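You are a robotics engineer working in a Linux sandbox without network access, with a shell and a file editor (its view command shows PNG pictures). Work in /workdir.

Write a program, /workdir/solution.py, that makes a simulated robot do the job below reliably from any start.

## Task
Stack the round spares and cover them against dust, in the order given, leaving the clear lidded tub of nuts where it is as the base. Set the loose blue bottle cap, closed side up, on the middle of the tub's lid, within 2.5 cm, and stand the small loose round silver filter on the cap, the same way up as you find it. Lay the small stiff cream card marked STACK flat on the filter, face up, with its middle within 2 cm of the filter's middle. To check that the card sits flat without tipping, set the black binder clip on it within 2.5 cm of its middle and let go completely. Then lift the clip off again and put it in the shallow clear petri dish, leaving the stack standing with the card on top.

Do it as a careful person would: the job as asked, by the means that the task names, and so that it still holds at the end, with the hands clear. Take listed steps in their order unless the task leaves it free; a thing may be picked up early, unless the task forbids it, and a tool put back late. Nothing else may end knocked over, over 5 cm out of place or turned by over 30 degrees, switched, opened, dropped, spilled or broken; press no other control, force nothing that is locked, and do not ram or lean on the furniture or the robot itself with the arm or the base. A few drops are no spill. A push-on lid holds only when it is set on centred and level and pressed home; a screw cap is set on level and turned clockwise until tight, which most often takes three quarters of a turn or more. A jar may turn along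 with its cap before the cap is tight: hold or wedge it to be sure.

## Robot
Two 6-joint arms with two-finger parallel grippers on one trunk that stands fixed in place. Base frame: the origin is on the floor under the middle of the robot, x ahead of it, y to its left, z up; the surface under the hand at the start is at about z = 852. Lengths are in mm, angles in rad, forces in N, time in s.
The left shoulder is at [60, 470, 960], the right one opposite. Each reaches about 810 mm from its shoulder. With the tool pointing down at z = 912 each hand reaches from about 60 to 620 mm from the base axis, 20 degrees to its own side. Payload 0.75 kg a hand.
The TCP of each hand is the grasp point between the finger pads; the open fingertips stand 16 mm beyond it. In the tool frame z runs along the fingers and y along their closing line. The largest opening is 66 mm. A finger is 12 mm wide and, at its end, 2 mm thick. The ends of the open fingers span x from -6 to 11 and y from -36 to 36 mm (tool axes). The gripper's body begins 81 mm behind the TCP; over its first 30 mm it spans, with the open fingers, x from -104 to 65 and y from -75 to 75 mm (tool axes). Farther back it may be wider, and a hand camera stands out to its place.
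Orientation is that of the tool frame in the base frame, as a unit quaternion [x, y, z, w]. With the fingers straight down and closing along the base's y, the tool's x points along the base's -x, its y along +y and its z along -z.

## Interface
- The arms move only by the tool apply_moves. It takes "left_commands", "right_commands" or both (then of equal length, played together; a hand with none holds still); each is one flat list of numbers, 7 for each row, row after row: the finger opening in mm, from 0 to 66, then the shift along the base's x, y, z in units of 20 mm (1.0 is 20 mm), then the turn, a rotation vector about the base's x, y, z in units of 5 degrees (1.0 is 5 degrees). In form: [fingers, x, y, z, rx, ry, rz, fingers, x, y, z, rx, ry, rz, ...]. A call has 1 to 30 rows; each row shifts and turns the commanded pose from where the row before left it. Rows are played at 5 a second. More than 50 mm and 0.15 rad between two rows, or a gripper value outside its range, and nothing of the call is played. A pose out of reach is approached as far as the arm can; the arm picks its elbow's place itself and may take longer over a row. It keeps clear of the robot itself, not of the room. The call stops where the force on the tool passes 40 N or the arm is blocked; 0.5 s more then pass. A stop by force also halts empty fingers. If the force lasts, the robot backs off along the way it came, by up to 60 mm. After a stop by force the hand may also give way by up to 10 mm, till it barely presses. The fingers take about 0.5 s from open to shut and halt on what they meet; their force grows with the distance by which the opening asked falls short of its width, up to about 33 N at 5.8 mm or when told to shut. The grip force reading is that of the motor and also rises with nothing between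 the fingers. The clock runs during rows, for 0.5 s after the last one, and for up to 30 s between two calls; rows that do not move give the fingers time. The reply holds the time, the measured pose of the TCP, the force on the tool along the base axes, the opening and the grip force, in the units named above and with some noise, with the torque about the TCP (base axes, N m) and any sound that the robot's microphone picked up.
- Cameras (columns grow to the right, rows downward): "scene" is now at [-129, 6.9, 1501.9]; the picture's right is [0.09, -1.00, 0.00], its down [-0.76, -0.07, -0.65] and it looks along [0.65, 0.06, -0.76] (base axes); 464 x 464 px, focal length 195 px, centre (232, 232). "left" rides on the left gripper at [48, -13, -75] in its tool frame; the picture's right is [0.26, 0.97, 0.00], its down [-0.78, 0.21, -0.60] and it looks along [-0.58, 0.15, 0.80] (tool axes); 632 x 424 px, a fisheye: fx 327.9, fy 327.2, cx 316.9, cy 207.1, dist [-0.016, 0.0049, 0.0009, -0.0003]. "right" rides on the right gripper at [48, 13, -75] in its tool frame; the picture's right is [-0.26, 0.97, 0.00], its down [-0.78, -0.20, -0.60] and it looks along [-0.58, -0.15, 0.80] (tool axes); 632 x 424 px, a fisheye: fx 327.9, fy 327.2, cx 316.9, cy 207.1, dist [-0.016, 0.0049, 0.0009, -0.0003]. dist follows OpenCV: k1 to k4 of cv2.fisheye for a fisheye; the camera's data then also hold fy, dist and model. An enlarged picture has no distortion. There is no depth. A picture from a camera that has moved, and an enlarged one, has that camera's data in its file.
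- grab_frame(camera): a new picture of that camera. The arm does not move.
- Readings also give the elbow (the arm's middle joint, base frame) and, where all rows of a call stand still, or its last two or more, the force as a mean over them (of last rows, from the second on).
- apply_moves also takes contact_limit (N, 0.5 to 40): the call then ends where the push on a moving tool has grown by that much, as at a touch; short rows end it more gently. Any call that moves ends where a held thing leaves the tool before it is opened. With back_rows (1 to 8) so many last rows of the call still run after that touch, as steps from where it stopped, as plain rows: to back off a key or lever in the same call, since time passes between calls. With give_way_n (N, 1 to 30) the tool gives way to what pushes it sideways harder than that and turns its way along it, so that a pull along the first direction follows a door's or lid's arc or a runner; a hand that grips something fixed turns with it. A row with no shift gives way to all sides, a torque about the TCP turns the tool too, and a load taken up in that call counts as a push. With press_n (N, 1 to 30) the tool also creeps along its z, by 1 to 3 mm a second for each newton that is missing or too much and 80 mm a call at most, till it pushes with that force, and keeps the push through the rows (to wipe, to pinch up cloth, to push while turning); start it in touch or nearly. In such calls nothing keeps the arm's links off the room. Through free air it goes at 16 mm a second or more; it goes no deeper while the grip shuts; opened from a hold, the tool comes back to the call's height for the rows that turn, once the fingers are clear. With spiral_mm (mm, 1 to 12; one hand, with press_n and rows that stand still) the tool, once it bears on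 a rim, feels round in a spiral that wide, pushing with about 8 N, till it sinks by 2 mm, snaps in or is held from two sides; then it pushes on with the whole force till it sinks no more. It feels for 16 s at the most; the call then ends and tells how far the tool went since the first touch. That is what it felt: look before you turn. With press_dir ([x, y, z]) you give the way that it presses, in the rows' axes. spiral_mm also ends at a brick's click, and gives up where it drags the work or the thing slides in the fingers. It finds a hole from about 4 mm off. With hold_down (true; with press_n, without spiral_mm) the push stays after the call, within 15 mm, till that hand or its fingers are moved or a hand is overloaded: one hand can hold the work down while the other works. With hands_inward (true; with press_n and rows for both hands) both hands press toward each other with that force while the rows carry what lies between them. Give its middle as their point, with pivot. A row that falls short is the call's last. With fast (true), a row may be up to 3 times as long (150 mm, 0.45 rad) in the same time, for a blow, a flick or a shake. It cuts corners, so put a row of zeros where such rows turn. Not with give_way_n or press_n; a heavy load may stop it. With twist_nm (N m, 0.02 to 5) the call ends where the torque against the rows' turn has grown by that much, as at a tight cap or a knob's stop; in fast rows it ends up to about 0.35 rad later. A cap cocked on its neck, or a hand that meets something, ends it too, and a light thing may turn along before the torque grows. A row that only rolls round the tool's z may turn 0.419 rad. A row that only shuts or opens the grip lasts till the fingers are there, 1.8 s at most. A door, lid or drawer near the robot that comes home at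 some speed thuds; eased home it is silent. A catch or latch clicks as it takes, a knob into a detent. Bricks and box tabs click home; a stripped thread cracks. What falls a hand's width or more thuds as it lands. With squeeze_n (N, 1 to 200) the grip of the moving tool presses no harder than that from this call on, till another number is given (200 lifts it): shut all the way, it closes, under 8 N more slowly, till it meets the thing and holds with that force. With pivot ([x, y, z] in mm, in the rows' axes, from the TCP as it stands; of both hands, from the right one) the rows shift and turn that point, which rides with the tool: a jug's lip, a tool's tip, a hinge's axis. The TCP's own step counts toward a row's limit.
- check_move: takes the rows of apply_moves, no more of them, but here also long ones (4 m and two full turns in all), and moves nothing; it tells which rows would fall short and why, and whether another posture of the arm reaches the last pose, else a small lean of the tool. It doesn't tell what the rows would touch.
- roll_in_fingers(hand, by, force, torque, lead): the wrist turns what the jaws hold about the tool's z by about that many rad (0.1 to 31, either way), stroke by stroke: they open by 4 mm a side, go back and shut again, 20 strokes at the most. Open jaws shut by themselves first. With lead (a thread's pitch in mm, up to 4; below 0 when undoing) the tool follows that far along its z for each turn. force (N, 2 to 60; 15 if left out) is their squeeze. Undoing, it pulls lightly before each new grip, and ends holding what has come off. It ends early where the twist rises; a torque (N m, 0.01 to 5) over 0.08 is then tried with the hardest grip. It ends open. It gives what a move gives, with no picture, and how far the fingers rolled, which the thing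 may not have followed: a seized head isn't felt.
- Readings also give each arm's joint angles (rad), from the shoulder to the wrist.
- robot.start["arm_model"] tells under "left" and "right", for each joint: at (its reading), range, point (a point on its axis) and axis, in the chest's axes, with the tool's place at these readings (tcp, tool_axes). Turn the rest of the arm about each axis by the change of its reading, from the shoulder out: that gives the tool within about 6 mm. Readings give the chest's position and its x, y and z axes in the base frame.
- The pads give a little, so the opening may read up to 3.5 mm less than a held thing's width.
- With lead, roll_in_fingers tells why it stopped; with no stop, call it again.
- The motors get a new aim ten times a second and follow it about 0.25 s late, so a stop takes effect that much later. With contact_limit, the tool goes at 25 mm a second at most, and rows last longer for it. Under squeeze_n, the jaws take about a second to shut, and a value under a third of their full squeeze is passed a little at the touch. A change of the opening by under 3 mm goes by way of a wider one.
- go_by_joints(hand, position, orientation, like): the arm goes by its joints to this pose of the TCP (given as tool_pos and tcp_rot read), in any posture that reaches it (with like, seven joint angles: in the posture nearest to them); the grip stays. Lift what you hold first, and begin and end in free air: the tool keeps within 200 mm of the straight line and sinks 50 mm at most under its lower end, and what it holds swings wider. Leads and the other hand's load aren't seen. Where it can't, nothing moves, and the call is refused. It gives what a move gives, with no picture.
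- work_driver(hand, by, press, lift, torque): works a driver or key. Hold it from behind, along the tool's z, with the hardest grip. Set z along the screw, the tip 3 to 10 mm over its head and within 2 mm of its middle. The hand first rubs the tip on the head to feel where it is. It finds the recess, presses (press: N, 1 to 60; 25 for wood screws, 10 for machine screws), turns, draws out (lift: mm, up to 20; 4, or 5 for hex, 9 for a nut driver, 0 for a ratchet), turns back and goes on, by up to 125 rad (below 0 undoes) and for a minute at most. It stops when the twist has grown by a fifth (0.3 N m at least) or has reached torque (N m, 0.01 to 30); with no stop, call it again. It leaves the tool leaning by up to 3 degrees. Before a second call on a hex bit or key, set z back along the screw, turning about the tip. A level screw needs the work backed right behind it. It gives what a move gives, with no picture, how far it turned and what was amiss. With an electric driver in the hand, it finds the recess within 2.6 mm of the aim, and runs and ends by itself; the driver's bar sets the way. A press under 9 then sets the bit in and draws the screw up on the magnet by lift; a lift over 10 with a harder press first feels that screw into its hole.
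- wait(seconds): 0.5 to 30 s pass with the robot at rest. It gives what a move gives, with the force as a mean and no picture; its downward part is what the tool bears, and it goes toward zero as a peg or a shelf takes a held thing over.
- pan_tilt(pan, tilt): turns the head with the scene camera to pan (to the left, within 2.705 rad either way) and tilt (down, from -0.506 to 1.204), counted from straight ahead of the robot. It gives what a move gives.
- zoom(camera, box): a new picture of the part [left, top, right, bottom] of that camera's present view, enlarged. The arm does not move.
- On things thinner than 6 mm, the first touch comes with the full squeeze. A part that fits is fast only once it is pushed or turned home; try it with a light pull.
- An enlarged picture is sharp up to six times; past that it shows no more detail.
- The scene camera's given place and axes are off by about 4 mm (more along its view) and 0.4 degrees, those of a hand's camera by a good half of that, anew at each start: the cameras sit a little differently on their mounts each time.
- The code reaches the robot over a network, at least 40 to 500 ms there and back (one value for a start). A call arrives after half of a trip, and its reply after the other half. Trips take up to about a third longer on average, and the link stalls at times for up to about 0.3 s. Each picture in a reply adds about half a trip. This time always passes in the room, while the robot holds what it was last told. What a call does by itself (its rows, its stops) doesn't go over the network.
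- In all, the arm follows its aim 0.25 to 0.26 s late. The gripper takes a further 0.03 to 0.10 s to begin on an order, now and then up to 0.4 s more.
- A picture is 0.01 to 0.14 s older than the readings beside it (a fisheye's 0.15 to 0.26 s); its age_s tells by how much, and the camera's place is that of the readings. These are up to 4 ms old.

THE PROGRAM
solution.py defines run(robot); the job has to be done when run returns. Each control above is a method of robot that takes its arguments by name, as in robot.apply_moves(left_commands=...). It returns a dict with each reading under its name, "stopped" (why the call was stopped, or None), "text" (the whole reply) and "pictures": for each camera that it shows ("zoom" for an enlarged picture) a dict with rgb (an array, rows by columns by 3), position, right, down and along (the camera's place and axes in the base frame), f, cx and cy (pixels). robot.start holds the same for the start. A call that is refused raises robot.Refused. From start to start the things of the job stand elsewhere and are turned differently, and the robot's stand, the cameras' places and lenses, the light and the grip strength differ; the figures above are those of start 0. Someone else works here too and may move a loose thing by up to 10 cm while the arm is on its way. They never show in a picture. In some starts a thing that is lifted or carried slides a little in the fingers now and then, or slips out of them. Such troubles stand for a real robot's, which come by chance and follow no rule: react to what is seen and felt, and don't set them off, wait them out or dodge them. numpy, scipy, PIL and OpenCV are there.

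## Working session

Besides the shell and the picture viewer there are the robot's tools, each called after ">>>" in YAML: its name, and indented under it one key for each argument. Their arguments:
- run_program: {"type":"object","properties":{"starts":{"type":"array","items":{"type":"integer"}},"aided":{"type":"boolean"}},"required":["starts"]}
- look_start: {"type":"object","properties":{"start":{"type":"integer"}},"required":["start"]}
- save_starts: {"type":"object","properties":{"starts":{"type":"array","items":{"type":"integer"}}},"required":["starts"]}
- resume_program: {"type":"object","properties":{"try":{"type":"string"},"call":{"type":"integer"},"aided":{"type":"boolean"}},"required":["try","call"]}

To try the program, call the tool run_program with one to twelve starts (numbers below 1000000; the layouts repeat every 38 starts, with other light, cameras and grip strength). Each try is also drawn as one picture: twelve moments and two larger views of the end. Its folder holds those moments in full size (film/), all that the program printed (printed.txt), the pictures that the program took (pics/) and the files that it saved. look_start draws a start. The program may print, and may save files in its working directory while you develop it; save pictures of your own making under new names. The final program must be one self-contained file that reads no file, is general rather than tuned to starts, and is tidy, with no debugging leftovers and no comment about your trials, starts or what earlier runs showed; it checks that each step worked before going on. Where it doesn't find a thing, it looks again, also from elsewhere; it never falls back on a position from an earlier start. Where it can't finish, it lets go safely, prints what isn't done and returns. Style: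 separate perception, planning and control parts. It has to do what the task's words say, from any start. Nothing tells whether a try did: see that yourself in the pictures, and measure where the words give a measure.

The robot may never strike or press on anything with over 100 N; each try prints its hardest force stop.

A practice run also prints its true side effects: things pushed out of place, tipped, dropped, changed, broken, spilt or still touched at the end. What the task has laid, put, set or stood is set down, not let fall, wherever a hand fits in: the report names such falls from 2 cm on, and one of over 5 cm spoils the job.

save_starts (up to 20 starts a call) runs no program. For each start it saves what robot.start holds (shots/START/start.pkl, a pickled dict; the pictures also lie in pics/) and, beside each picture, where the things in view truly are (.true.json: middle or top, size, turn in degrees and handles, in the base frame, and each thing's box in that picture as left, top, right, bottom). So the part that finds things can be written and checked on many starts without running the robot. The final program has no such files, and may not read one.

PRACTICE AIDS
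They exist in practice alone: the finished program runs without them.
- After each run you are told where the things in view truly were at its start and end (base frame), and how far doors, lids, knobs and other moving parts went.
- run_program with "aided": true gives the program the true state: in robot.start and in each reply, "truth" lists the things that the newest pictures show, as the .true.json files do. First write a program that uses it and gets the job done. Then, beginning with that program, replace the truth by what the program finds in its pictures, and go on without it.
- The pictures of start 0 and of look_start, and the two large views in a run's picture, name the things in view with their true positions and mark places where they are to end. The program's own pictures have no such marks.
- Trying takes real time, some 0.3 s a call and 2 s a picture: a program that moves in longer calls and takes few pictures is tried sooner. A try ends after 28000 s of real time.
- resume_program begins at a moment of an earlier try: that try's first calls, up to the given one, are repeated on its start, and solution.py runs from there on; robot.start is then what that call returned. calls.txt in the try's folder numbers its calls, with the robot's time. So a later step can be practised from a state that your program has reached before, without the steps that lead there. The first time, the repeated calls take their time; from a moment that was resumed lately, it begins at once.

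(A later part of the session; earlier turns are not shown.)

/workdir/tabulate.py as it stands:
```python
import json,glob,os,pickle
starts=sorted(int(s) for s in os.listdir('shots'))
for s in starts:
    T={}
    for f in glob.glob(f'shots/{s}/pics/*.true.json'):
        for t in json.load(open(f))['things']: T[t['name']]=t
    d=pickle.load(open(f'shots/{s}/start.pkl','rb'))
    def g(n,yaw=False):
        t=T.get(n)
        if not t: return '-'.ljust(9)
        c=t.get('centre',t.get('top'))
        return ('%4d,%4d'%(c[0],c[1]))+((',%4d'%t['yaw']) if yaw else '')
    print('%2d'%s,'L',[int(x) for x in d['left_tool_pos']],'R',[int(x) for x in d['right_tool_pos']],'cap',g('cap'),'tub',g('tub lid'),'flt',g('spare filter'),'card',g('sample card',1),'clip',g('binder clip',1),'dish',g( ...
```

View /workdir/view/scenes0.png

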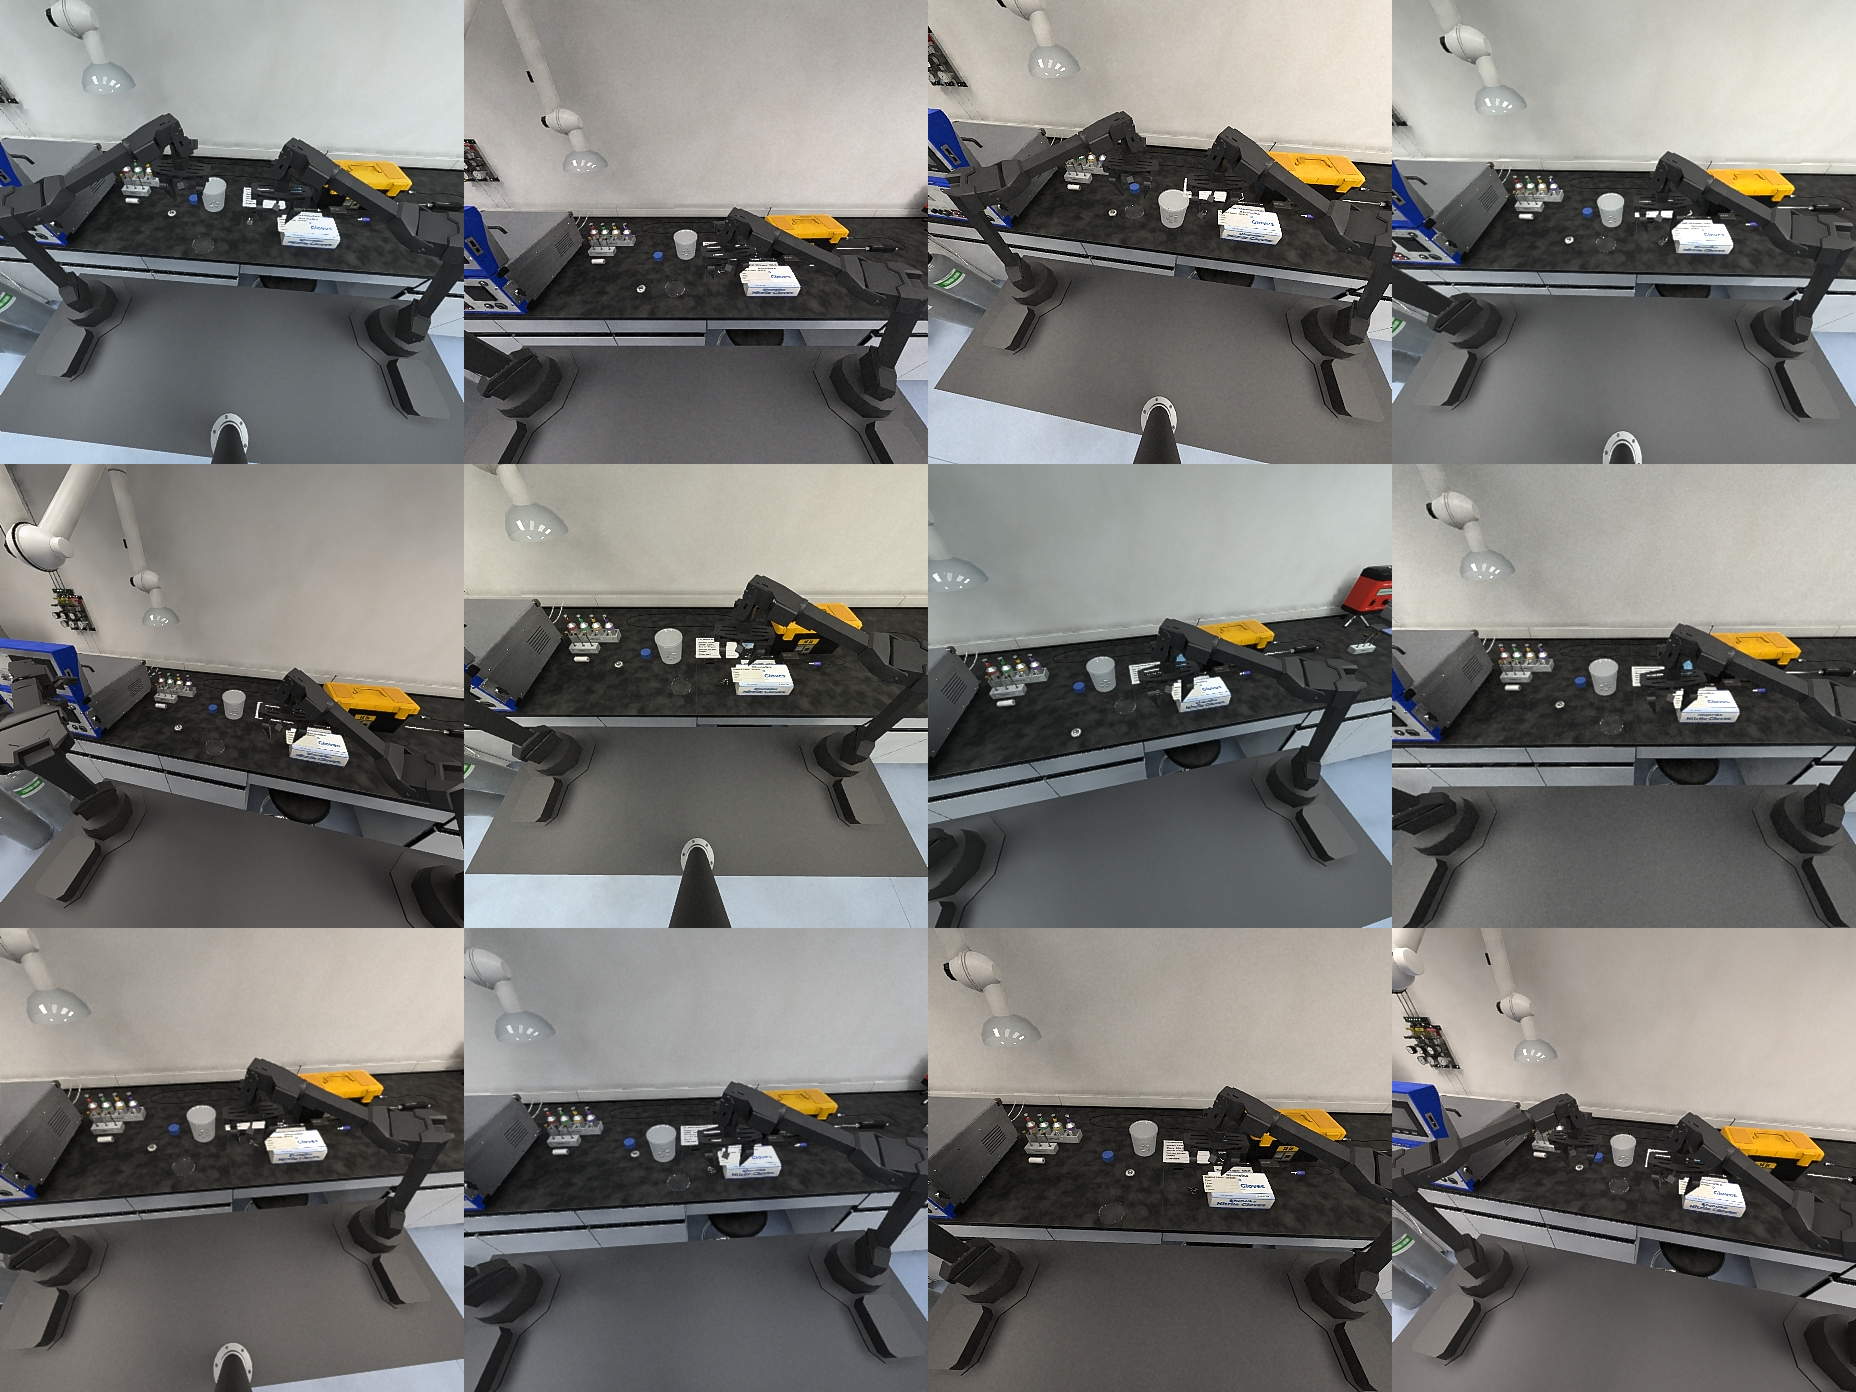

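```bash
cd /workdir; python3 - <<'E'
from PIL import Image
im=Image.new('RGB',(632*3,424*2))
for i,(s,c) in enumerate([(0,'left'),(0,'right'),(2,'left'),(2,'right'),(21,'right'),(12,'left')]):
    im.paste(Image.open(f'/workdir/shots/{s}/pics/000_{c}.png'),((i%3)*632,(i//3)*424))
im.save('/workdir/view/a.png')
E
```

```text
(no output)
```

View /workdir/view/a.png

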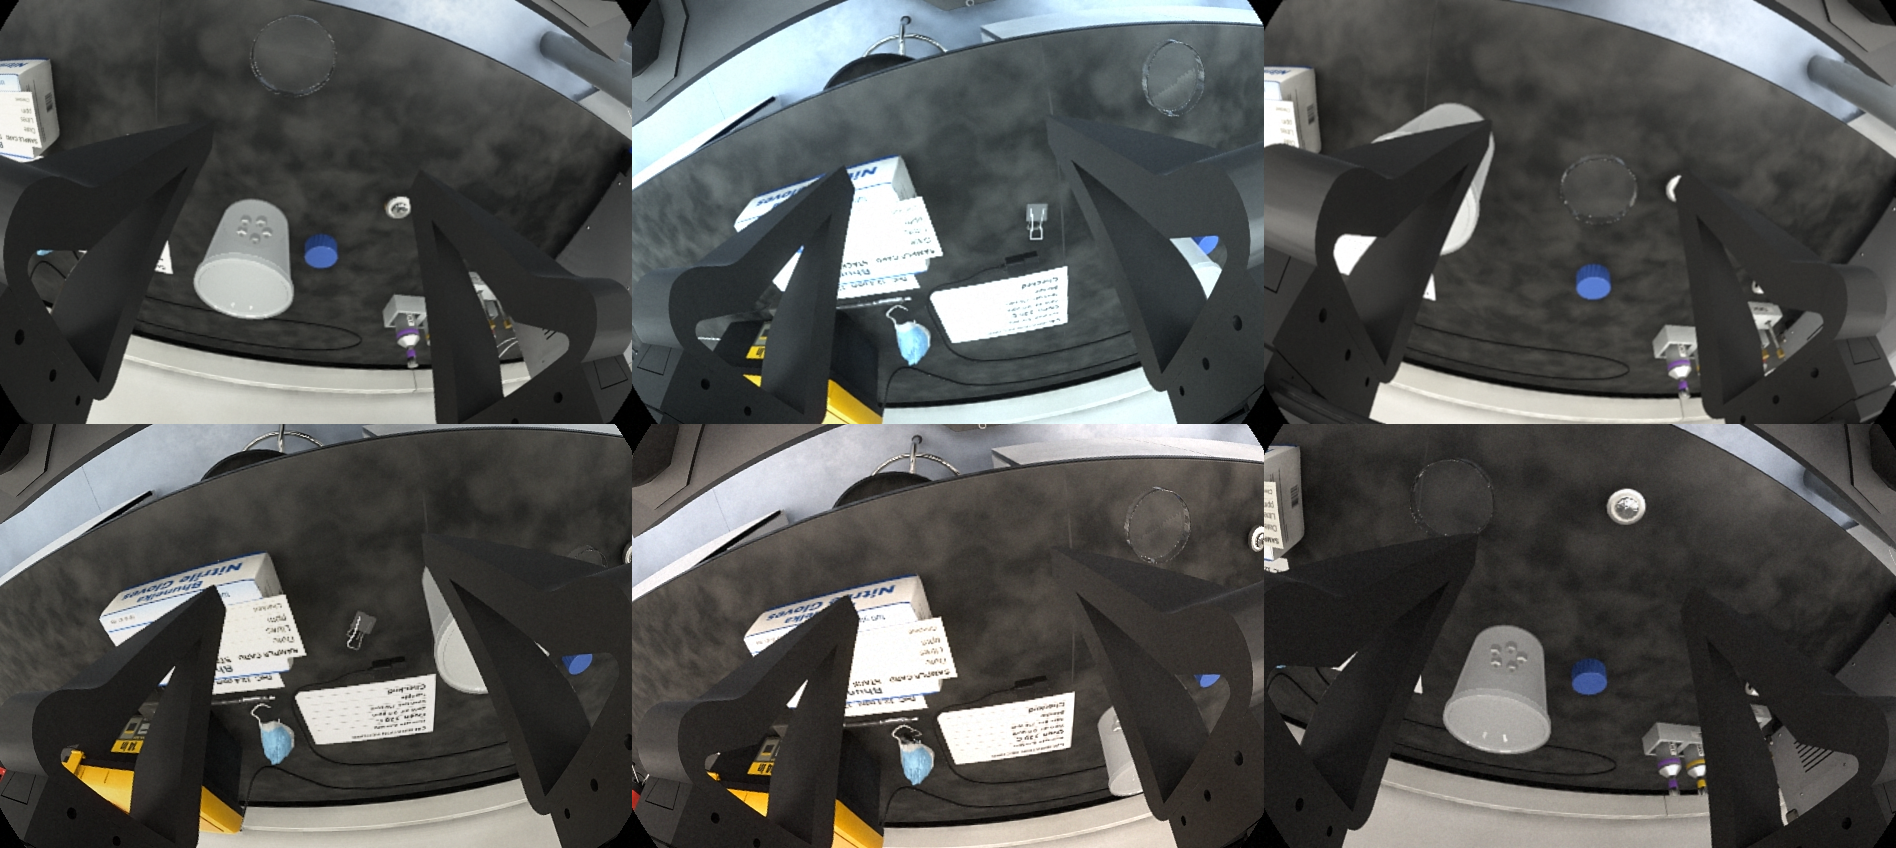

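```bash
cd /workdir; cat > solution.py <<'E'
import numpy as np, os, pickle, sys
from scipy.spatial.transform import Rotation as Rot
def run(robot):
    print(os.getcwd(), os.listdir('.'), os.path.exists('/workdir/tabulate.py'), sys.version)
    print([m for m in dir(robot) if not m.startswith('_')])
    s=robot.start
    print(s.keys())
    log=[]
    def rec(r):
        log.append(r); return r
    r=rec(robot.zoom(camera='scene',box=[160,170,240,250]))
    print(r['text']); print({k:v for k,v in r['pictures']['zoom'].items() if k!='rgb'}, r['pictures']['zoom']['rgb'].shape, r.keys())
    r=rec(robot.zoom(camera='scene',box=[240,180,320,260]))
    r=rec(robot.zoom(camera='left',box=[350,160,450,260]))
    print({k:v for k,v in r['pictures']['zoom'].items() if k!='rgb'}, r['pictures']['zoom']['rgb'].shape)
    r=rec(robot.zoom(camera='right',box=[355,170,455,270]))
    r=rec(robot.zoom(camera='right',box=[150,140,330,320]))
    r=rec(robot.zoom(camera='left',box=[180,180,350,330]))
    print({k:v for k,v in r['pictures']['zoom'].items() if k!='rgb'}, r['pictures']['zoom']['rgb'].shape)
    r=rec(robot.zoom(camera='left',box=[230,0,350,120]))
    r=rec(robot.apply_moves(left_commands=[66,0,0,0,0,0,0]))
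    print(r['text'], r['pictures'].keys())
    for i in range(3):
        r=rec(robot.apply_moves(left_commands=[66,0,0,0,0,0,0]))
        print(r['t'],r['left_tool_pos'],r['left_tcp_rot'])
    for i in range(6):
        r=rec(robot.apply_moves(left_commands=[66,0.1,0,0,0,0,0]))
        print(r['t'],r['left_tool_pos'],r['left_tcp_rot'],r['left_force'])
    for i in range(6):
        r=rec(robot.apply_moves(left_commands=[66,0,0,-0.1,0,0,0]))
        print(r['t'],r['left_tool_pos'],r['left_tcp_rot'],r['left_force'])
    r=robot.check_move(left_commands=[66,20,0,0,0,0,0]); print(r)
    r=robot.wait(seconds=0.5); print(r['text'])
    r=robot.grab_frame(camera='left'); print(r['text'], r.keys())
    r=robot.pan_tilt(pan=0,tilt=0.8); print(r['text'], r['pictures'].keys())
    pickle.dump(log,open('log.pkl','wb'))
E
```

```text
(no output)
```

>>> run_program:
  starts: [0]
  aided: true

```text
start 0: the program ran to its end; ended at 22 s after 27 calls; force stops 0; side effects: none; picture: runs/003_start0/film.png
truly, at the start (base frame, mm): cap middle [600.0, 250.0, 865.0], turned -90.0 degrees; tub lid middle [581.0, 148.0, 973.0], turned 81.0 degrees; spare filter middle [495.0, 333.0, 863.0], turned -175.0 degrees; sample card middle [420.0, -205.0, 918.0], turned -90.0 degrees; binder clip middle [483.0, -32.0, 858.0], turned 76.0 degrees; weighing dish top [333.0, 158.0, 856.0], turned -134.0 degrees; petri dish middle [333.0, 158.0, 859.0], turned -134.0 degrees; box of nitrile gloves middle [420.0, -270.0, 885.0], turned -90.0 degrees; clip jaw middle [483.0, -31.0, 864.0], turned to -0.0 degrees (shut 0.0, open 35.0); tub of tube nuts middle [581.0, 148.0, 911.0], turned 81.0 degrees; mains connector middle [554.0, -61.0, 860.0], turned 0.0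 degrees; result slip middle [547.0, -290.0, 852.0], its own corners [[522.0, -210.0, 852.0], [522.0, -370.0, 852.0], [572.0, -370.0, 853.0], [572.0, -210.0, 852.0]], 100% lying open; tool drawer middle [443.0, 220.0, 719.0], slid to 0.0 (shut 0.0, open 360.0); pen middle [587.0, -300.0, 857.0], turned -90.0 degrees
truly, at the end (base frame, mm): cap middle [600.0, 250.0, 865.0], turned -90.0 degrees; tub lid middle [581.0, 148.0, 973.0], turned 81.0 degrees; spare filter middle [495.0, 333.0, 863.0], turned -175.0 degrees; sample card middle [420.0, -205.0, 918.0], turned -90.0 degrees; binder clip middle [483.0, -32.0, 858.0], turned 76.0 degrees; weighing dish top [333.0, 158.0, 856.0], turned -134.0 degrees; petri dish middle [333.0, 158.0, 859.0], turned -134.0 degrees; box of nitrile gloves middle [420.0, -270.0, 885.0], turned -90.0 degrees; clip jaw middle [483.0, -31.0, 864.0], turned to -0.0 degrees (shut 0.0, open 35.0); tub of tube nuts middle [581.0, 148.0, 911.0], turned 81.0 degrees; tube nut middle [564.0, 156.0, 862.0], turned 104.0 degrees; mains connector middle [554.0, -61.0, 860.0], turned 0.0 degrees; tube nut middle [600.0, 151.0, 862.0], turned 173.0 degrees; result slip middle [547.0, -290.0, 852.0], its own corners [[522.0, -210.0, 852.0], [522.0, -370.0, 852.0], [572.0, -370.0, 853.0], [572.0, -210.0, 852.0]], 100% lying open; tool drawer middle [443.0, 220.0, 719.0], slid to 0.0 (shut 0.0, open 360.0); pen middle [587.0, -300.0, 857.0], turned -90.0 degrees
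truly, parts that move: clip jaw turns from 0 (shut) to 35 (open) degrees: -0 at the start, -0 to -0 on the way, -0 at the end; tool drawer slides from 0 (shut) to 360 (open) mm: 0 at the start, 0 to 0 on the way, 0 at the end
 148.0, 911.0], 'size': [116.0, 113.0, 118.0], 'yaw': 81.0, 'tilt': 0, 'foot_top_z': [852.0, 970.0]}, {'name': 'mains connector', 'centre': [554.0, -61.0, 860.0], 'size': [25.0, 17.0, 52.0], 'yaw': 0.0, 'tilt': 90, 'foot_top_z': [852.0, 869.0]}, {'name': 'result slip', 'centre': [547.0, -290.0, 852.0], 'corners': [[572.0, -370.0, 853.0], [572.0, -210.0, 852.0], [522.0, -210.0, 852.0], [522.0, -370.0, 852.0]], 'top_z': 853.0, 'own_corners': [[522.0, -210.0, 852.0], [522.0, -370.0, 852.0], [572.0, -370.0, 853.0], [572.0, -210.0, 852.0]], 'lies_open': 1.0}, {'name': 'tool drawer', 'centre': [443.0, 220.0, 719.0], 'handles': [[302.0, 220.0, 804.0]], 'moves': 'slides', 'axis': [-1.0, 0.0, 0.0], 'now': 0.0, 'shut_open': [0.0, 360.0]}, {'name': 'pen', 'centre': [587.0, -300.0, 857.0], 'size': [142.0, 12.0, 10.0], 'yaw': -90.0, 'tilt': 0, 'foot_top_z': [852.0, 862.0]}], 'pictures': {}}
t: 20.5
left_tool_pos: [319.2, 176.5, 1118.1]
left_tcp_rot: [-0.001, 1.0, 0.002, -0.002]
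left_force: [4.4, -4.7, 6.4]
left_mean force: [3.86, -5.09, 6.44]
left_ft_torque: [0.27, 0.22, 0.02]
left_grip_width: 66.0
left_grasp_force: 0.1
left_joint angles: [0.846, 0.14, 0.0, 1.199, 0.0, 1.808, 0.848]
left_elbow: [127.1, 394.9, 1248.9]
right_tool_pos: [276.8, -85.3, 1098.7]
right_tcp_rot: [0.0, 1.0, -0.005, -0.003]
right_force: [-0.8, 0.5, -1.2]
right_mean force: [-0.49, -0.97, -0.57]
right_ft_torque: [0.05, -0.14, 0.01]
right_grip_width: 66.0
right_grasp_force: 0.0
right_joint angles: [1.056, 0.328, 0.0, 0.995, 0.002, 1.833, 1.056]
right_elbow: [134.9, -337.0, 1225.1]
chest position: [-0.2, 0.0, 960.1]
chest axes: [[1.0, 0.0, 0.0], [0.0, 1.0, 0.0], [0.0, 0.0, 1.0]]
head pan, tilt: [0.087, 0.862]
taken dict_keys(['stopped', 'text', 'taken', 'truth', 'pictures'])
t: 22.2
left_tool_pos: [319.2, 176.7, 1117.8]
left_tcp_rot: [-0.001, 1.0, 0.003, -0.002]
left_force: [2.0, -3.5, 5.3]
left_ft_torque: [0.26, 0.15, 0.04]
left_grip_width: 66.0
left_grasp_force: 0.1
left_joint angles: [0.846, 0.14, 0.0, 1.201, 0.0, 1.808, 0.848]
left_elbow: [127.1, 394.9, 1248.9]
right_tool_pos: [276.8, -85.3, 1098.7]
right_tcp_rot: [0.0, 1.0, -0.005, -0.003]
right_force: [0.5, -0.5, -0.6]
right_ft_torque: [0.09, -0.09, -0.02]
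right_grip_width: 66.0
right_grasp_force: 0.1
right_joint angles: [1.056, 0.328, 0.0, 0.995, 0.002, 1.833, 1.056]
right_elbow: [134.9, -337.0, 1225.1]
chest position: [-0.2, 0.0, 960.1]
chest axes: [[1.0, 0.0, 0.0], [0.0, 1.0, 0.0], [0.0, 0.0, 1.0]]
head pan, tilt: [0.0, 0.801] dict_keys([])
```

```bash
cd /workdir; ls -R runs/003_start0 | head -60; cut -c1-400 runs/003_start0/printed.txt | head -70; head -30 runs/003_start0/calls.txt
```

```text
runs/003_start0:
calls.txt
film
film.png
log.pkl
pics
printed.txt
solution.py

runs/003_start0/film:
00_0s.png
01_0s.png
02_6s.png
03_6s.png
04_6s.png
05_12s.png
06_12s.png
07_18s.png
08_18s.png
09_18s.png
10_22s.png
11_22s.png

runs/003_start0/pics:
000_left.json
000_left.png
000_right.json
000_right.png
000_scene.json
000_scene.png
001_zoom.json
001_zoom.png
002_zoom.json
002_zoom.png
003_zoom.json
003_zoom.png
004_zoom.json
004_zoom.png
005_zoom.json
005_zoom.png
006_zoom.json
006_zoom.png
007_zoom.json
007_zoom.png
029_left.json
029_left.png
/workdir/runs/003_start0 ['.link', 'solution.py', 'printed.txt', 'pics'] True 3.13.15 (main, Aug  5 2026, 12:25:43) [GCC 15.3.0]
['Refused', 'start']
dict_keys(['stopped', 'text', 't', 'left_tool_pos', 'left_tcp_rot', 'left_force', 'left_ft_torque', 'left_grip_width', 'left_grasp_force', 'left_joint angles', 'left_elbow', 'right_tool_pos', 'right_tcp_rot', 'right_force', 'right_ft_torque', 'right_grip_width', 'right_grasp_force', 'right_joint angles', 'right_elbow', 'chest position', 'chest axes', 'head pan, tilt', 'truth', 'pictures', 'arm_mod
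5.80 times; it has an f, cx and cy of its own
{'position': array([-129. ,    6.9, 1501.9]), 'right': array([ 0.0879, -0.9961,  0.    ]), 'down': array([-0.7569, -0.0668, -0.6501]), 'along': array([ 0.6476,  0.0572, -0.7598]), 'f': 1129.6, 'cx': 417.6, 'cy': 359.6, 'age_s': 0.015} (464, 464, 3) dict_keys(['stopped', 'text', '5.80 times; it has an f, cx and cy of its own', 'truth', 'pictures'])
{'position': array([ 259.2,  163.6, 1203.9]), 'right': array([-0.2566,  0.9665,  0.0067]), 'down': array([0.7775, 0.2024, 0.5953]), 'along': array([ 0.5741,  0.1579, -0.8034]), 'f': 1893.7, 'cx': -192.2, 'cy': 297.7, 'age_s': 0.183} (632, 632, 3)
{'position': array([ 259.3,  163.6, 1203.9]), 'right': array([-0.2566,  0.9665,  0.0065]), 'down': array([0.7775, 0.2025, 0.5953]), 'along': array([ 0.5741,  0.1579, -0.8034]), 'f': 1094.9, 'cx': 514.9, 'cy': 132.6, 'age_s': 0.179} (632, 632, 3)
t: 3.9
left_tool_pos: [307.2, 176.5, 1128.6]
left_tcp_rot: [0.0, 1.0, 0.003, -0.002]
left_force: [-0.2, 0.1, -0.3]
left_mean force: [-0.74, 0.08, -1.12]
left_ft_torque: [0.03, -0.06, 0.04]
left_grip_width: 66.0
left_grasp_force: 0.1
left_joint angles: [0.871, 0.12, 0.0, 1.189, 0.0, 1.84, 0.871]
left_elbow: [121.0, 396.9, 1251.0]
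right_tool_pos: [277.0, -85.7, 1098.2]
right_tcp_rot: [0.0, 1.0, -0.005, -0.003]
right_force: [-2.5, -5.3, -4.1]
right_mean force: [-3.05, -5.35, -4.84]
right_ft_torque: [0.21, -0.22, -0.03]
right_grip_width: 66.0
right_grasp_force: 0.1
right_joint angles: [1.058, 0.328, 0.0, 0.997, 0.0, 1.829, 1.056]
right_elbow: [134.9, -337.0, 1225.1]
left joints allow a turn about the tool's z of: [3.84, -2.094]
chest position: [-0.2, 0.0, 960.1]
chest axes: [[1.0, 0.0, 0.0], [0.0, 1.0, 0.0], [0.0, 0.0, 1.0]]
head pan, tilt: [0.087, 0.862] dict_keys([])
4.9 [307.2, 176.5, 1128.7] [0.0, 1.0, 0.003, -0.002]
5.9 [307.2, 176.5, 1128.7] [0.0, 1.0, 0.003, -0.002]
6.8 [307.2, 176.5, 1128.7] [0.0, 1.0, 0.003, -0.002]
7.8 [307.5, 176.6, 1128.8] [0.0, 1.0, 0.003, -0.002] [-7.4, 7.1, -8.9]
8.8 [309.2, 177.8, 1129.0] [0.0, 1.0, 0.002, -0.001] [-8.2, 9.2, -8.4]
9.8 [310.7, 178.0, 1131.0] [0.0, 1.0, 0.0, 0.001] [-11.0, 10.3, -10.9]
10.8 [313.0, 177.6, 1131.1] [0.0, 1.0, -0.001, 0.001] [-11.4, 11.5, -11.0]
11.8 [315.3, 177.5, 1130.8] [0.0, 1.0, -0.001, 0.001] [-11.9, 11.0, -11.5]
12.8 [317.4, 177.4, 1130.8] [0.0, 1.0, -0.001, 0.001] [-10.9, 11.4, -11.3]
13.8 [317.5, 177.4, 1130.9] [-0.001, 1.0, -0.001, 0.001] [-5.7, 5.6, -4.4]
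14.8 [318.0, 177.0, 1129.7] [0.0, 1.0, -0.002, 0.002] [0.8, -2.5, 7.0]
15.7 [318.4, 177.1, 1126.6] [0.0, 1.0, 0.0, 0.0] [1.9, -3.5, 6.1]
16.7 [318.4, 177.2, 1122.8] [0.0, 1.0, 0.002, -0.001] [3.9, -5.2, 7.9]
17.7 [318.7, 177.0, 1120.7] [-0.001, 1.0, 0.002, -0.002] [3.7, -6.1, 7.0]
18.7 [319.1, 176.4, 1118.4] [-0.001, 1.0, 0.002, -0.002] [4.5, -6.3, 7.9]
{'stopped': None, 'text': 'left hand would fall short: row 1 (row 1: joint 5 at its end (1 is at the shoulder); short by 267.0 mm and 0.0 rad; no clear posture reaches the last pose from here)', 'left hand would fall short': 'row 1 (row 1: joint 5 at its end (1 is at the shoulder); short by 267.0 mm and 0.0 rad; no clear posture reaches the last pose from here)', 'truth': [{'name': 'cap', 'centre'
t: 20.5
left_tool_pos: [319.2, 176.5, 1118.1]
left_tcp_rot: [-0.001, 1.0, 0.002, -0.002]
left_force: [4.4, -4.7, 6.4]
left_mean force: [3.86, -5.09, 6.44]
left_ft_torque: [0.27, 0.22, 0.02]
left_grip_width: 66.0
left_grasp_force: 0.1
left_joint angles: [0.846, 0.14, 0.0, 1.199, 0.0, 1.808, 0.848]
left_elbow: [127.1, 394.9, 1248.9]
right_tool_pos: [276.8, -85.3, 1098.7]
right_tcp_rot: [0.0, 1.0, -0.005, -0.003]
right_force: [-0.8, 0.5, -1.2]
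right_mean force: [-0.49, -0.97, -0.57]
right_ft_torque: [0.05, -0.14, 0.01]
right_grip_width: 66.0
right_grasp_force: 0.0
right_joint angles: [1.056, 0.328, 0.0, 0.995, 0.002, 1.833, 1.056]
right_elbow: [134.9, -337.0, 1225.1]
chest position: [-0.2, 0.0, 960.1]
chest axes: [[1.0, 0.0, 0.0], [0.0, 1.0, 0.0], [0.0, 0.0, 1.0]]
head pan, tilt: [0.087, 0.862]
taken dict_keys(['stopped', 'text', 'taken', 'truth', 'pictures'])
t: 22.2
1 0.2 s zoom
2 0.6 s zoom
3 1.0 s zoom
4 1.5 s zoom
5 1.9 s zoom
6 2.3 s zoom
7 2.8 s zoom
8 3.9 s apply_moves
9 4.9 s apply_moves
10 5.9 s apply_moves
11 6.8 s apply_moves
12 7.8 s apply_moves
13 8.8 s apply_moves
14 9.8 s apply_moves
15 10.8 s apply_moves
16 11.8 s apply_moves
17 12.8 s apply_moves
18 13.8 s apply_moves
19 14.8 s apply_moves
20 15.7 s apply_moves
21 16.7 s apply_moves
22 17.7 s apply_moves
23 18.7 s apply_moves
24 19.0 s check_move
25 20.5 s wait
26 20.8 s grab_frame
27 22.2 s pan_tilt
```

View /workdir/runs/003_start0/film.png

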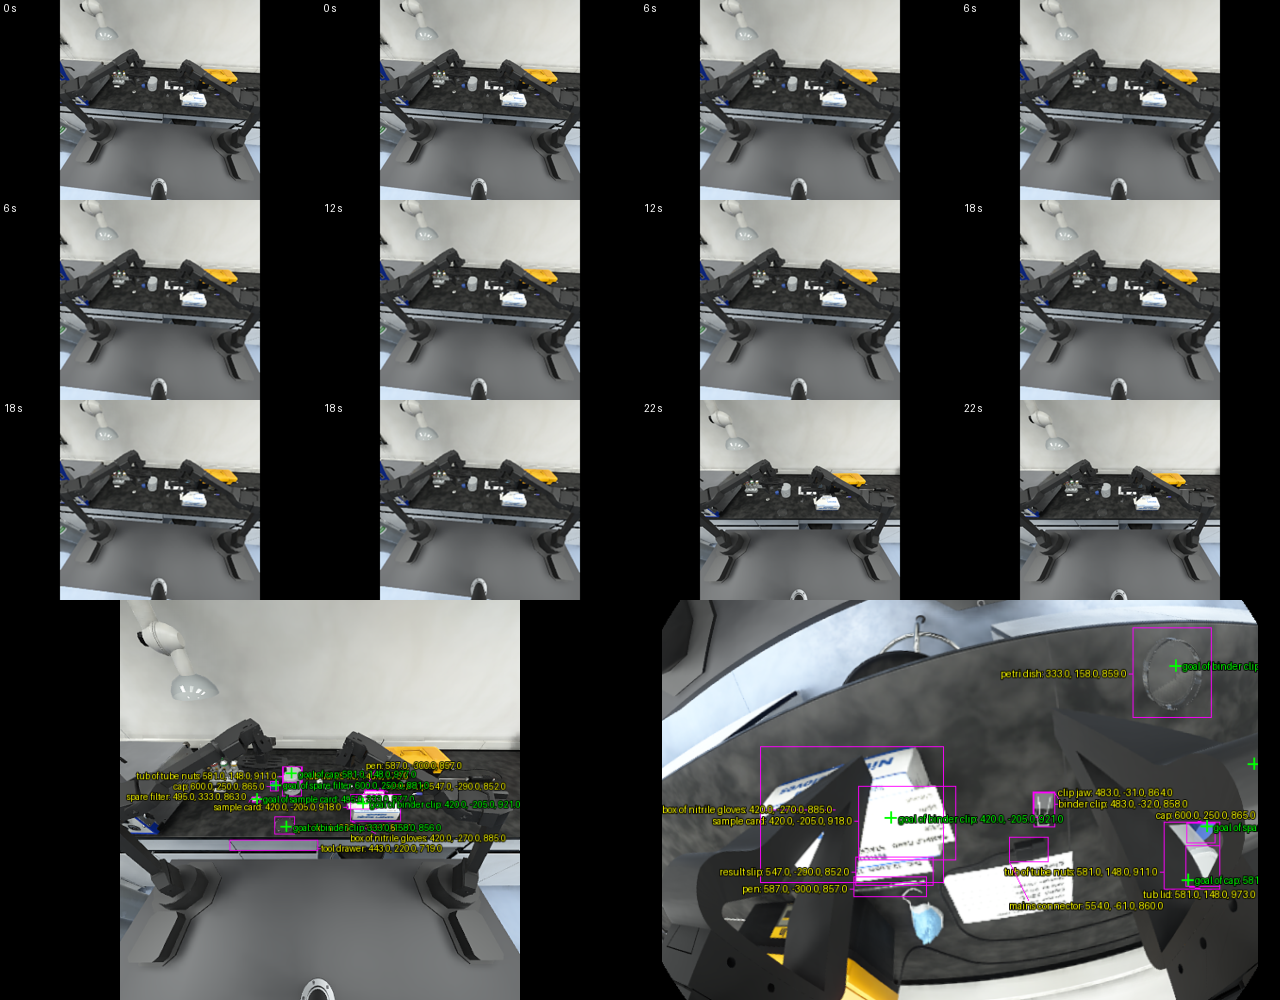

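```bash
cd /workdir; cat > mont.py <<'E'
import sys
from PIL import Image, ImageDraw
def mont(files,out,cols=3,size=None):
    ims=[Image.open(f).convert('RGB') for f in files]
    w=max(i.width for i in ims); h=max(i.height for i in ims)
    if size:
        s=size/w; ims=[i.resize((int(i.width*s),int(i.height*s)),Image.LANCZOS) for i in ims]; w=int(w*s); h=int(h*s)
    rows=(len(ims)+cols-1)//cols
    im=Image.new('RGB',(w*cols,h*rows))
    d=ImageDraw.Draw(im)
    for k,i in enumerate(ims):
        im.paste(i,((k%cols)*w,(k//cols)*h)); d.text(((k%cols)*w+3,(k//cols)*h+3),'/'.join(files[k].split('/')[-3::2]),fill=(255,255,0))
    im.save(out)
if __name__=='__main__':
    mont(sys.argv[3:],'/workdir/view/a.png',int(sys.argv[1]),int(sys.argv[2]) or None)
E
python3 mont.py 3 0 runs/003_start0/pics/00[1-7]_zoom.png
```

```text
(no output)
```

View /workdir/view/a.png

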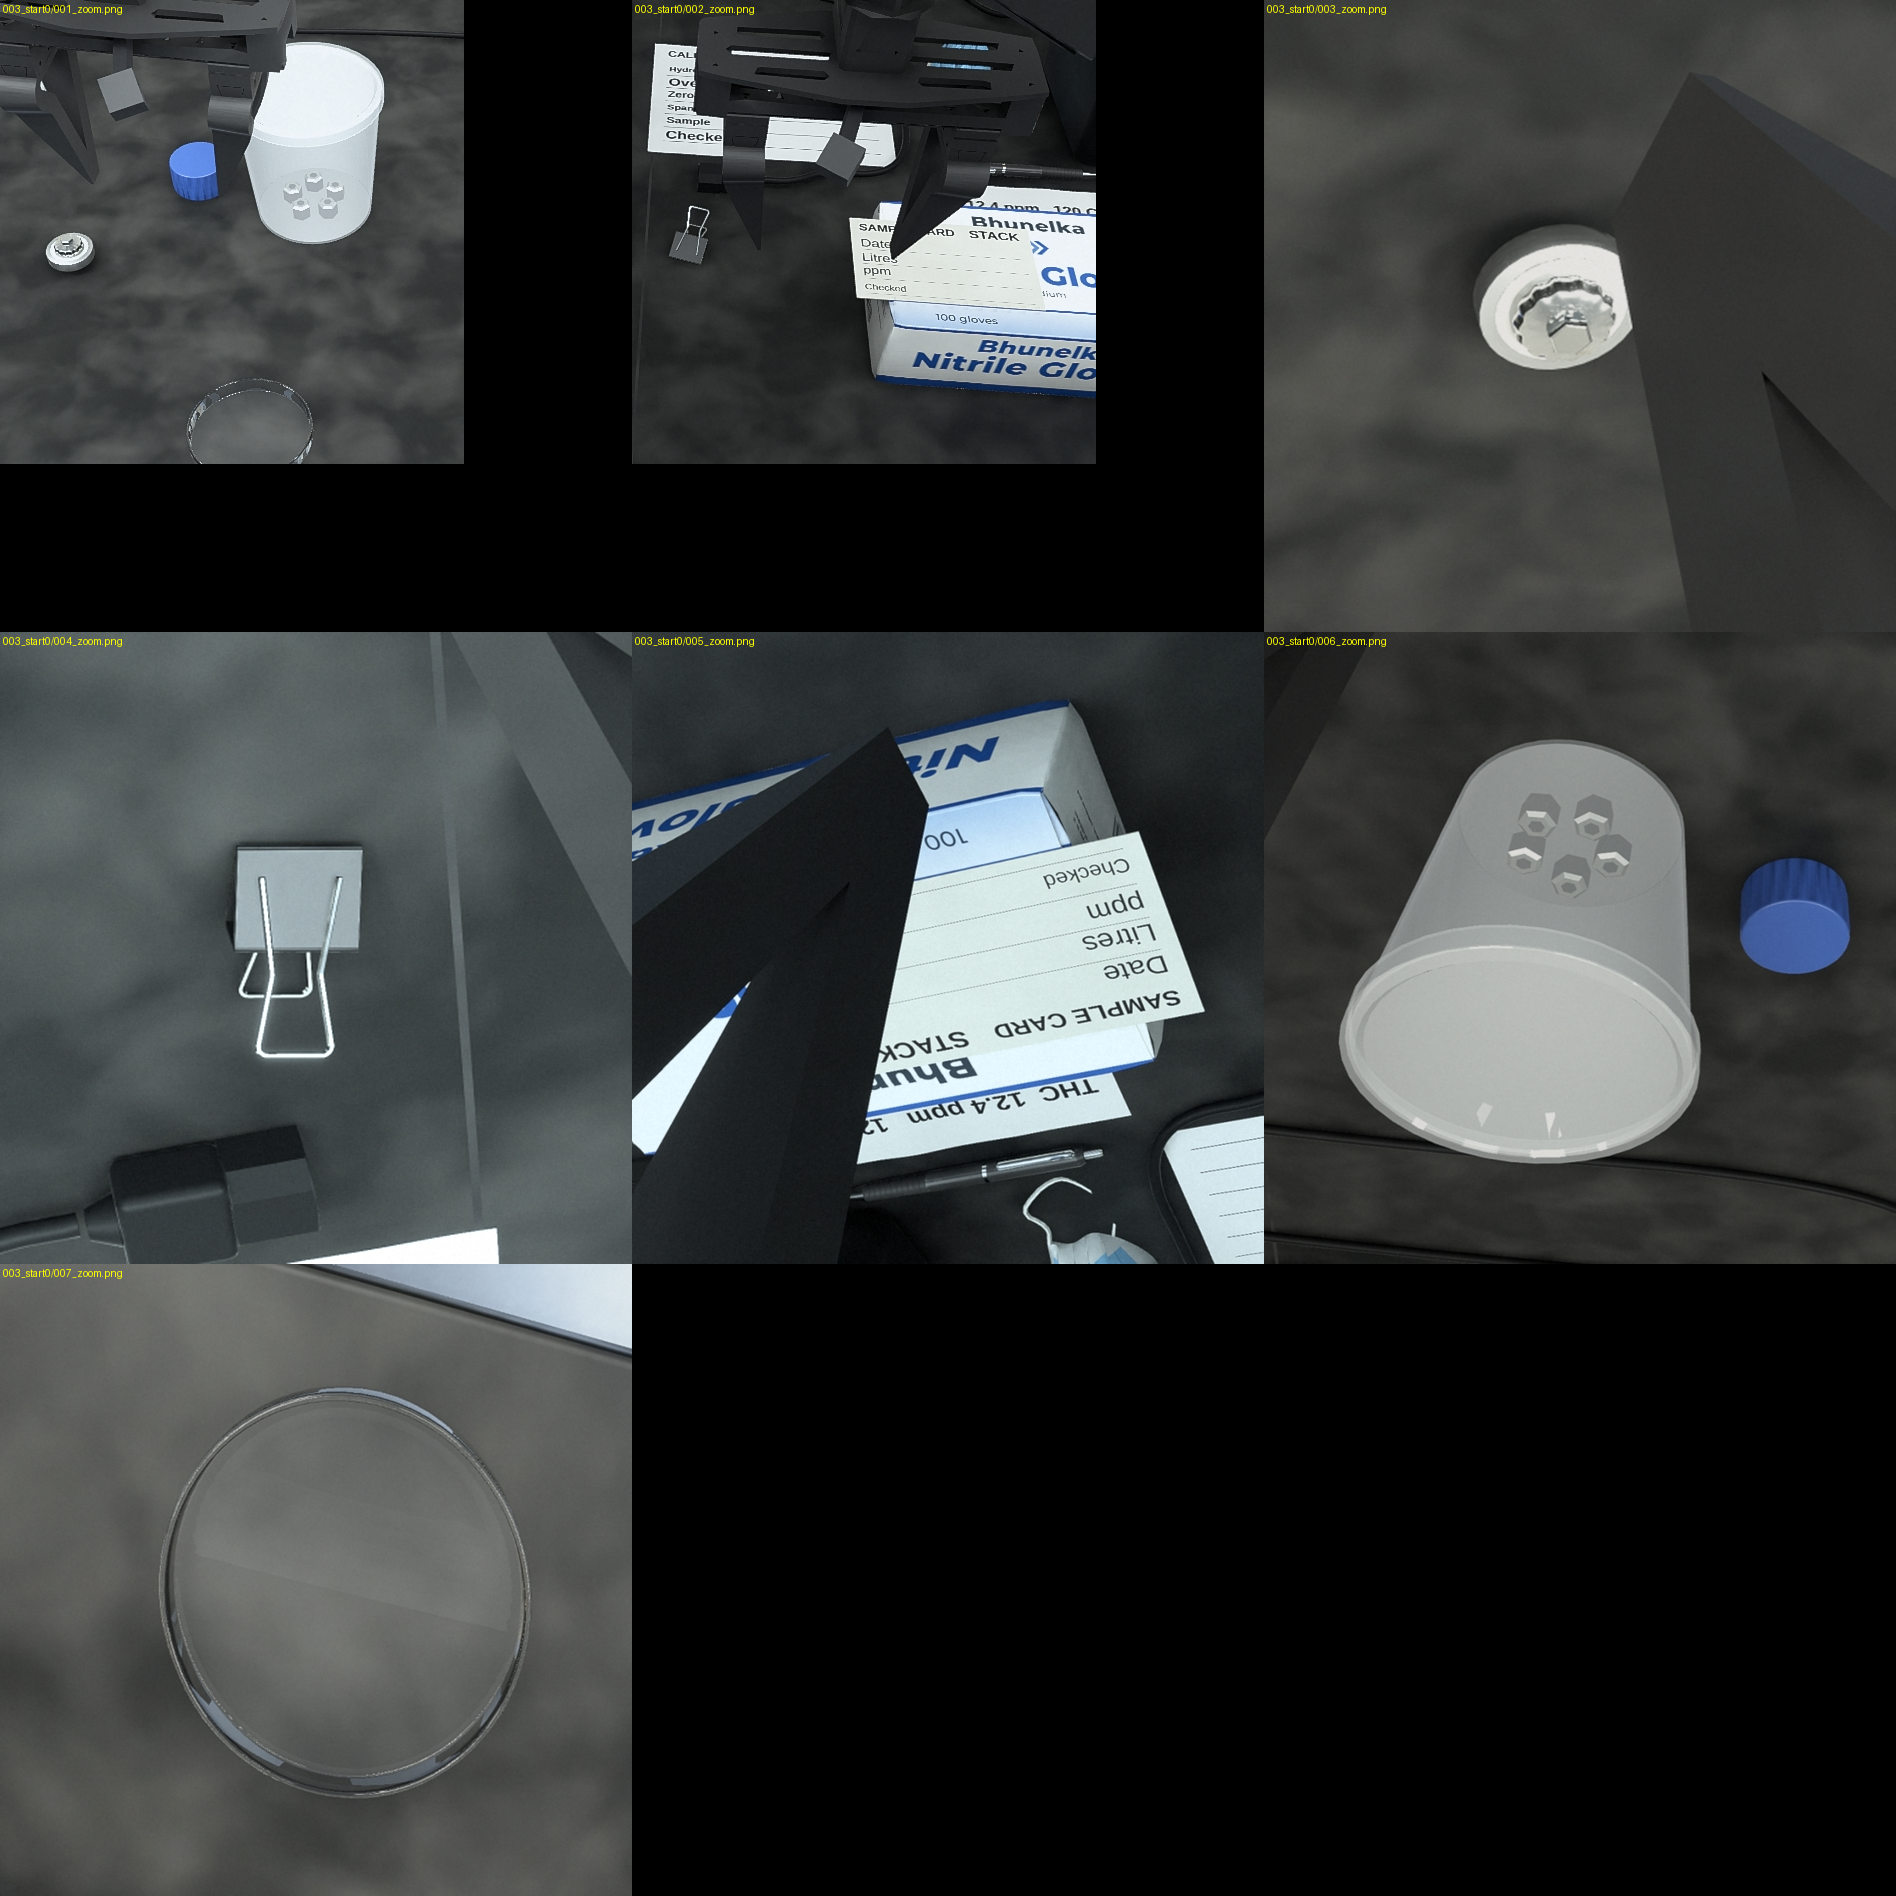

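```bash
cd /workdir; mkdir -p dev; cat > dev/err0.py <<'E'
import json,glob,os,pickle,numpy as np
from scipy.spatial.transform import Rotation as Rot
from scipy.optimize import least_squares
def proj(p,X,dR=np.eye(3),dt=0):
    R=dR@np.array([p['right'],p['down'],p['along']]).T
    c=(np.asarray(X)-p['position']-dt)@R
    if p.get('model')=='fisheye':
        r=np.hypot(c[...,0],c[...,1]); th=np.arctan2(r,c[...,2]); k=p['dist']
        td=th*(1+k[0]*th**2+k[1]*th**4+k[2]*th**6+k[3]*th**8)
        return np.stack([p['cx']+p['f']*td*c[...,0]/r,p['cy']+p['fy']*td*c[...,1]/r],-1)
    return np.stack([p['cx']+p['f']*c[...,0]/c[...,2],p['cy']+p['f']*c[...,1]/c[...,2]],-1)
if __name__=='__main__':
  for s in [0,2,11,12,13,19,23,25,28,30,31,34,35]:
    d=pickle.load(open(f'shots/{s}/start.pkl','rb'))
    for cam in ['left','right']:
        T=json.load(open(f'shots/{s}/pics/000_{cam}.true.json'))['things']
        p=d['pictures'][cam]
        out=[]
        for t in T:
            if 'box' in t and t['name'] in('cap','spare filter','tub lid','petri dish','sample card'):
                b=t['box']; u=proj(p,t['centre'])
                out.append('%s(%.0f,%.0f)'%(t['name'][:5],(b[0]+b[2])/2-u[0],(b[1]+b[3])/2-u[1]))
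        print(s,cam,*out)
E
python3 dev/err0.py
```

```text
0 left cap(9,-9) tub l(11,-14) spare(7,-11) sampl(7,-3) petri(2,-7)
0 right cap(-2,12) tub l(17,-15) sampl(16,6) petri(-6,5)
2 left cap(6,7) tub l(24,-2) spare(-4,6) sampl(11,-5) petri(3,7)
2 right cap(9,7) tub l(1,3) spare(15,-0) sampl(31,-22) petri(18,-25)
11 left cap(-4,-11) tub l(-3,-16) spare(-1,-8) sampl(6,-20) petri(6,-13)
11 right cap(-1,-8) tub l(-34,5) sampl(7,-4)
12 left cap(-12,-20) tub l(-13,-27) spare(-2,-21) sampl(-1,-33) petri(-9,-32)
12 right tub l(-13,24) spare(6,11) sampl(2,-8) petri(5,5)
13 left cap(8,15) tub l(6,4) sampl(23,-4) petri(11,-18)
13 right tub l(-29,-11) spare(-15,-10) sampl(-9,-11) petri(-17,-5)
19 left cap(31,-14) tub l(31,-22) spare(32,-11) sampl(33,-19) petri(35,-12)
19 right cap(20,2) sampl(29,7) petri(19,-29)
23 left cap(-4,-4) tub l(6,-14) spare(-0,-3) sampl(14,-17) petri(1,-8)
23 right tub l(23,-28) spare(-5,-17) sampl(7,2) petri(-6,-7)
25 left cap(5,4) tub l(8,-6) spare(8,4) sampl(12,-12) petri(9,-18)
25 right cap(-13,-2) tub l(-23,6) sampl(-1,-17) petri(-33,-1)
28 left cap(6,14) tub l(7,5) spare(7,14) sampl(17,2) petri(11,13)
28 right tub l(-4,-27) sampl(-2,-15) petri(-7,-34)
30 left cap(0,9) tub l(3,-5) spare(3,16) sampl(20,-21) petri(16,15)
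30 right tub l(1,-18) spare(10,-22) sampl(26,-8) petri(1,-22)
31 left cap(6,-1) tub l(20,-8) spare(8,-1) sampl(18,-10) petri(6,-1)
31 right cap(-13,18) tub l(-37,21) sampl(8,11) petri(-15,10)
34 left cap(3,-5) tub l(5,-11) spare(2,-4) sampl(16,-7) petri(-1,-30)
34 right tub l(11,-26) spare(1,-3) sampl(9,-14)
35 left cap(-1,0) tub l(-4,-10) spare(1,2) sampl(11,-21) petri(6,-5)
35 right tub l(-8,4) spare(-10,1) sampl(-7,4) petri(-10,5)
```

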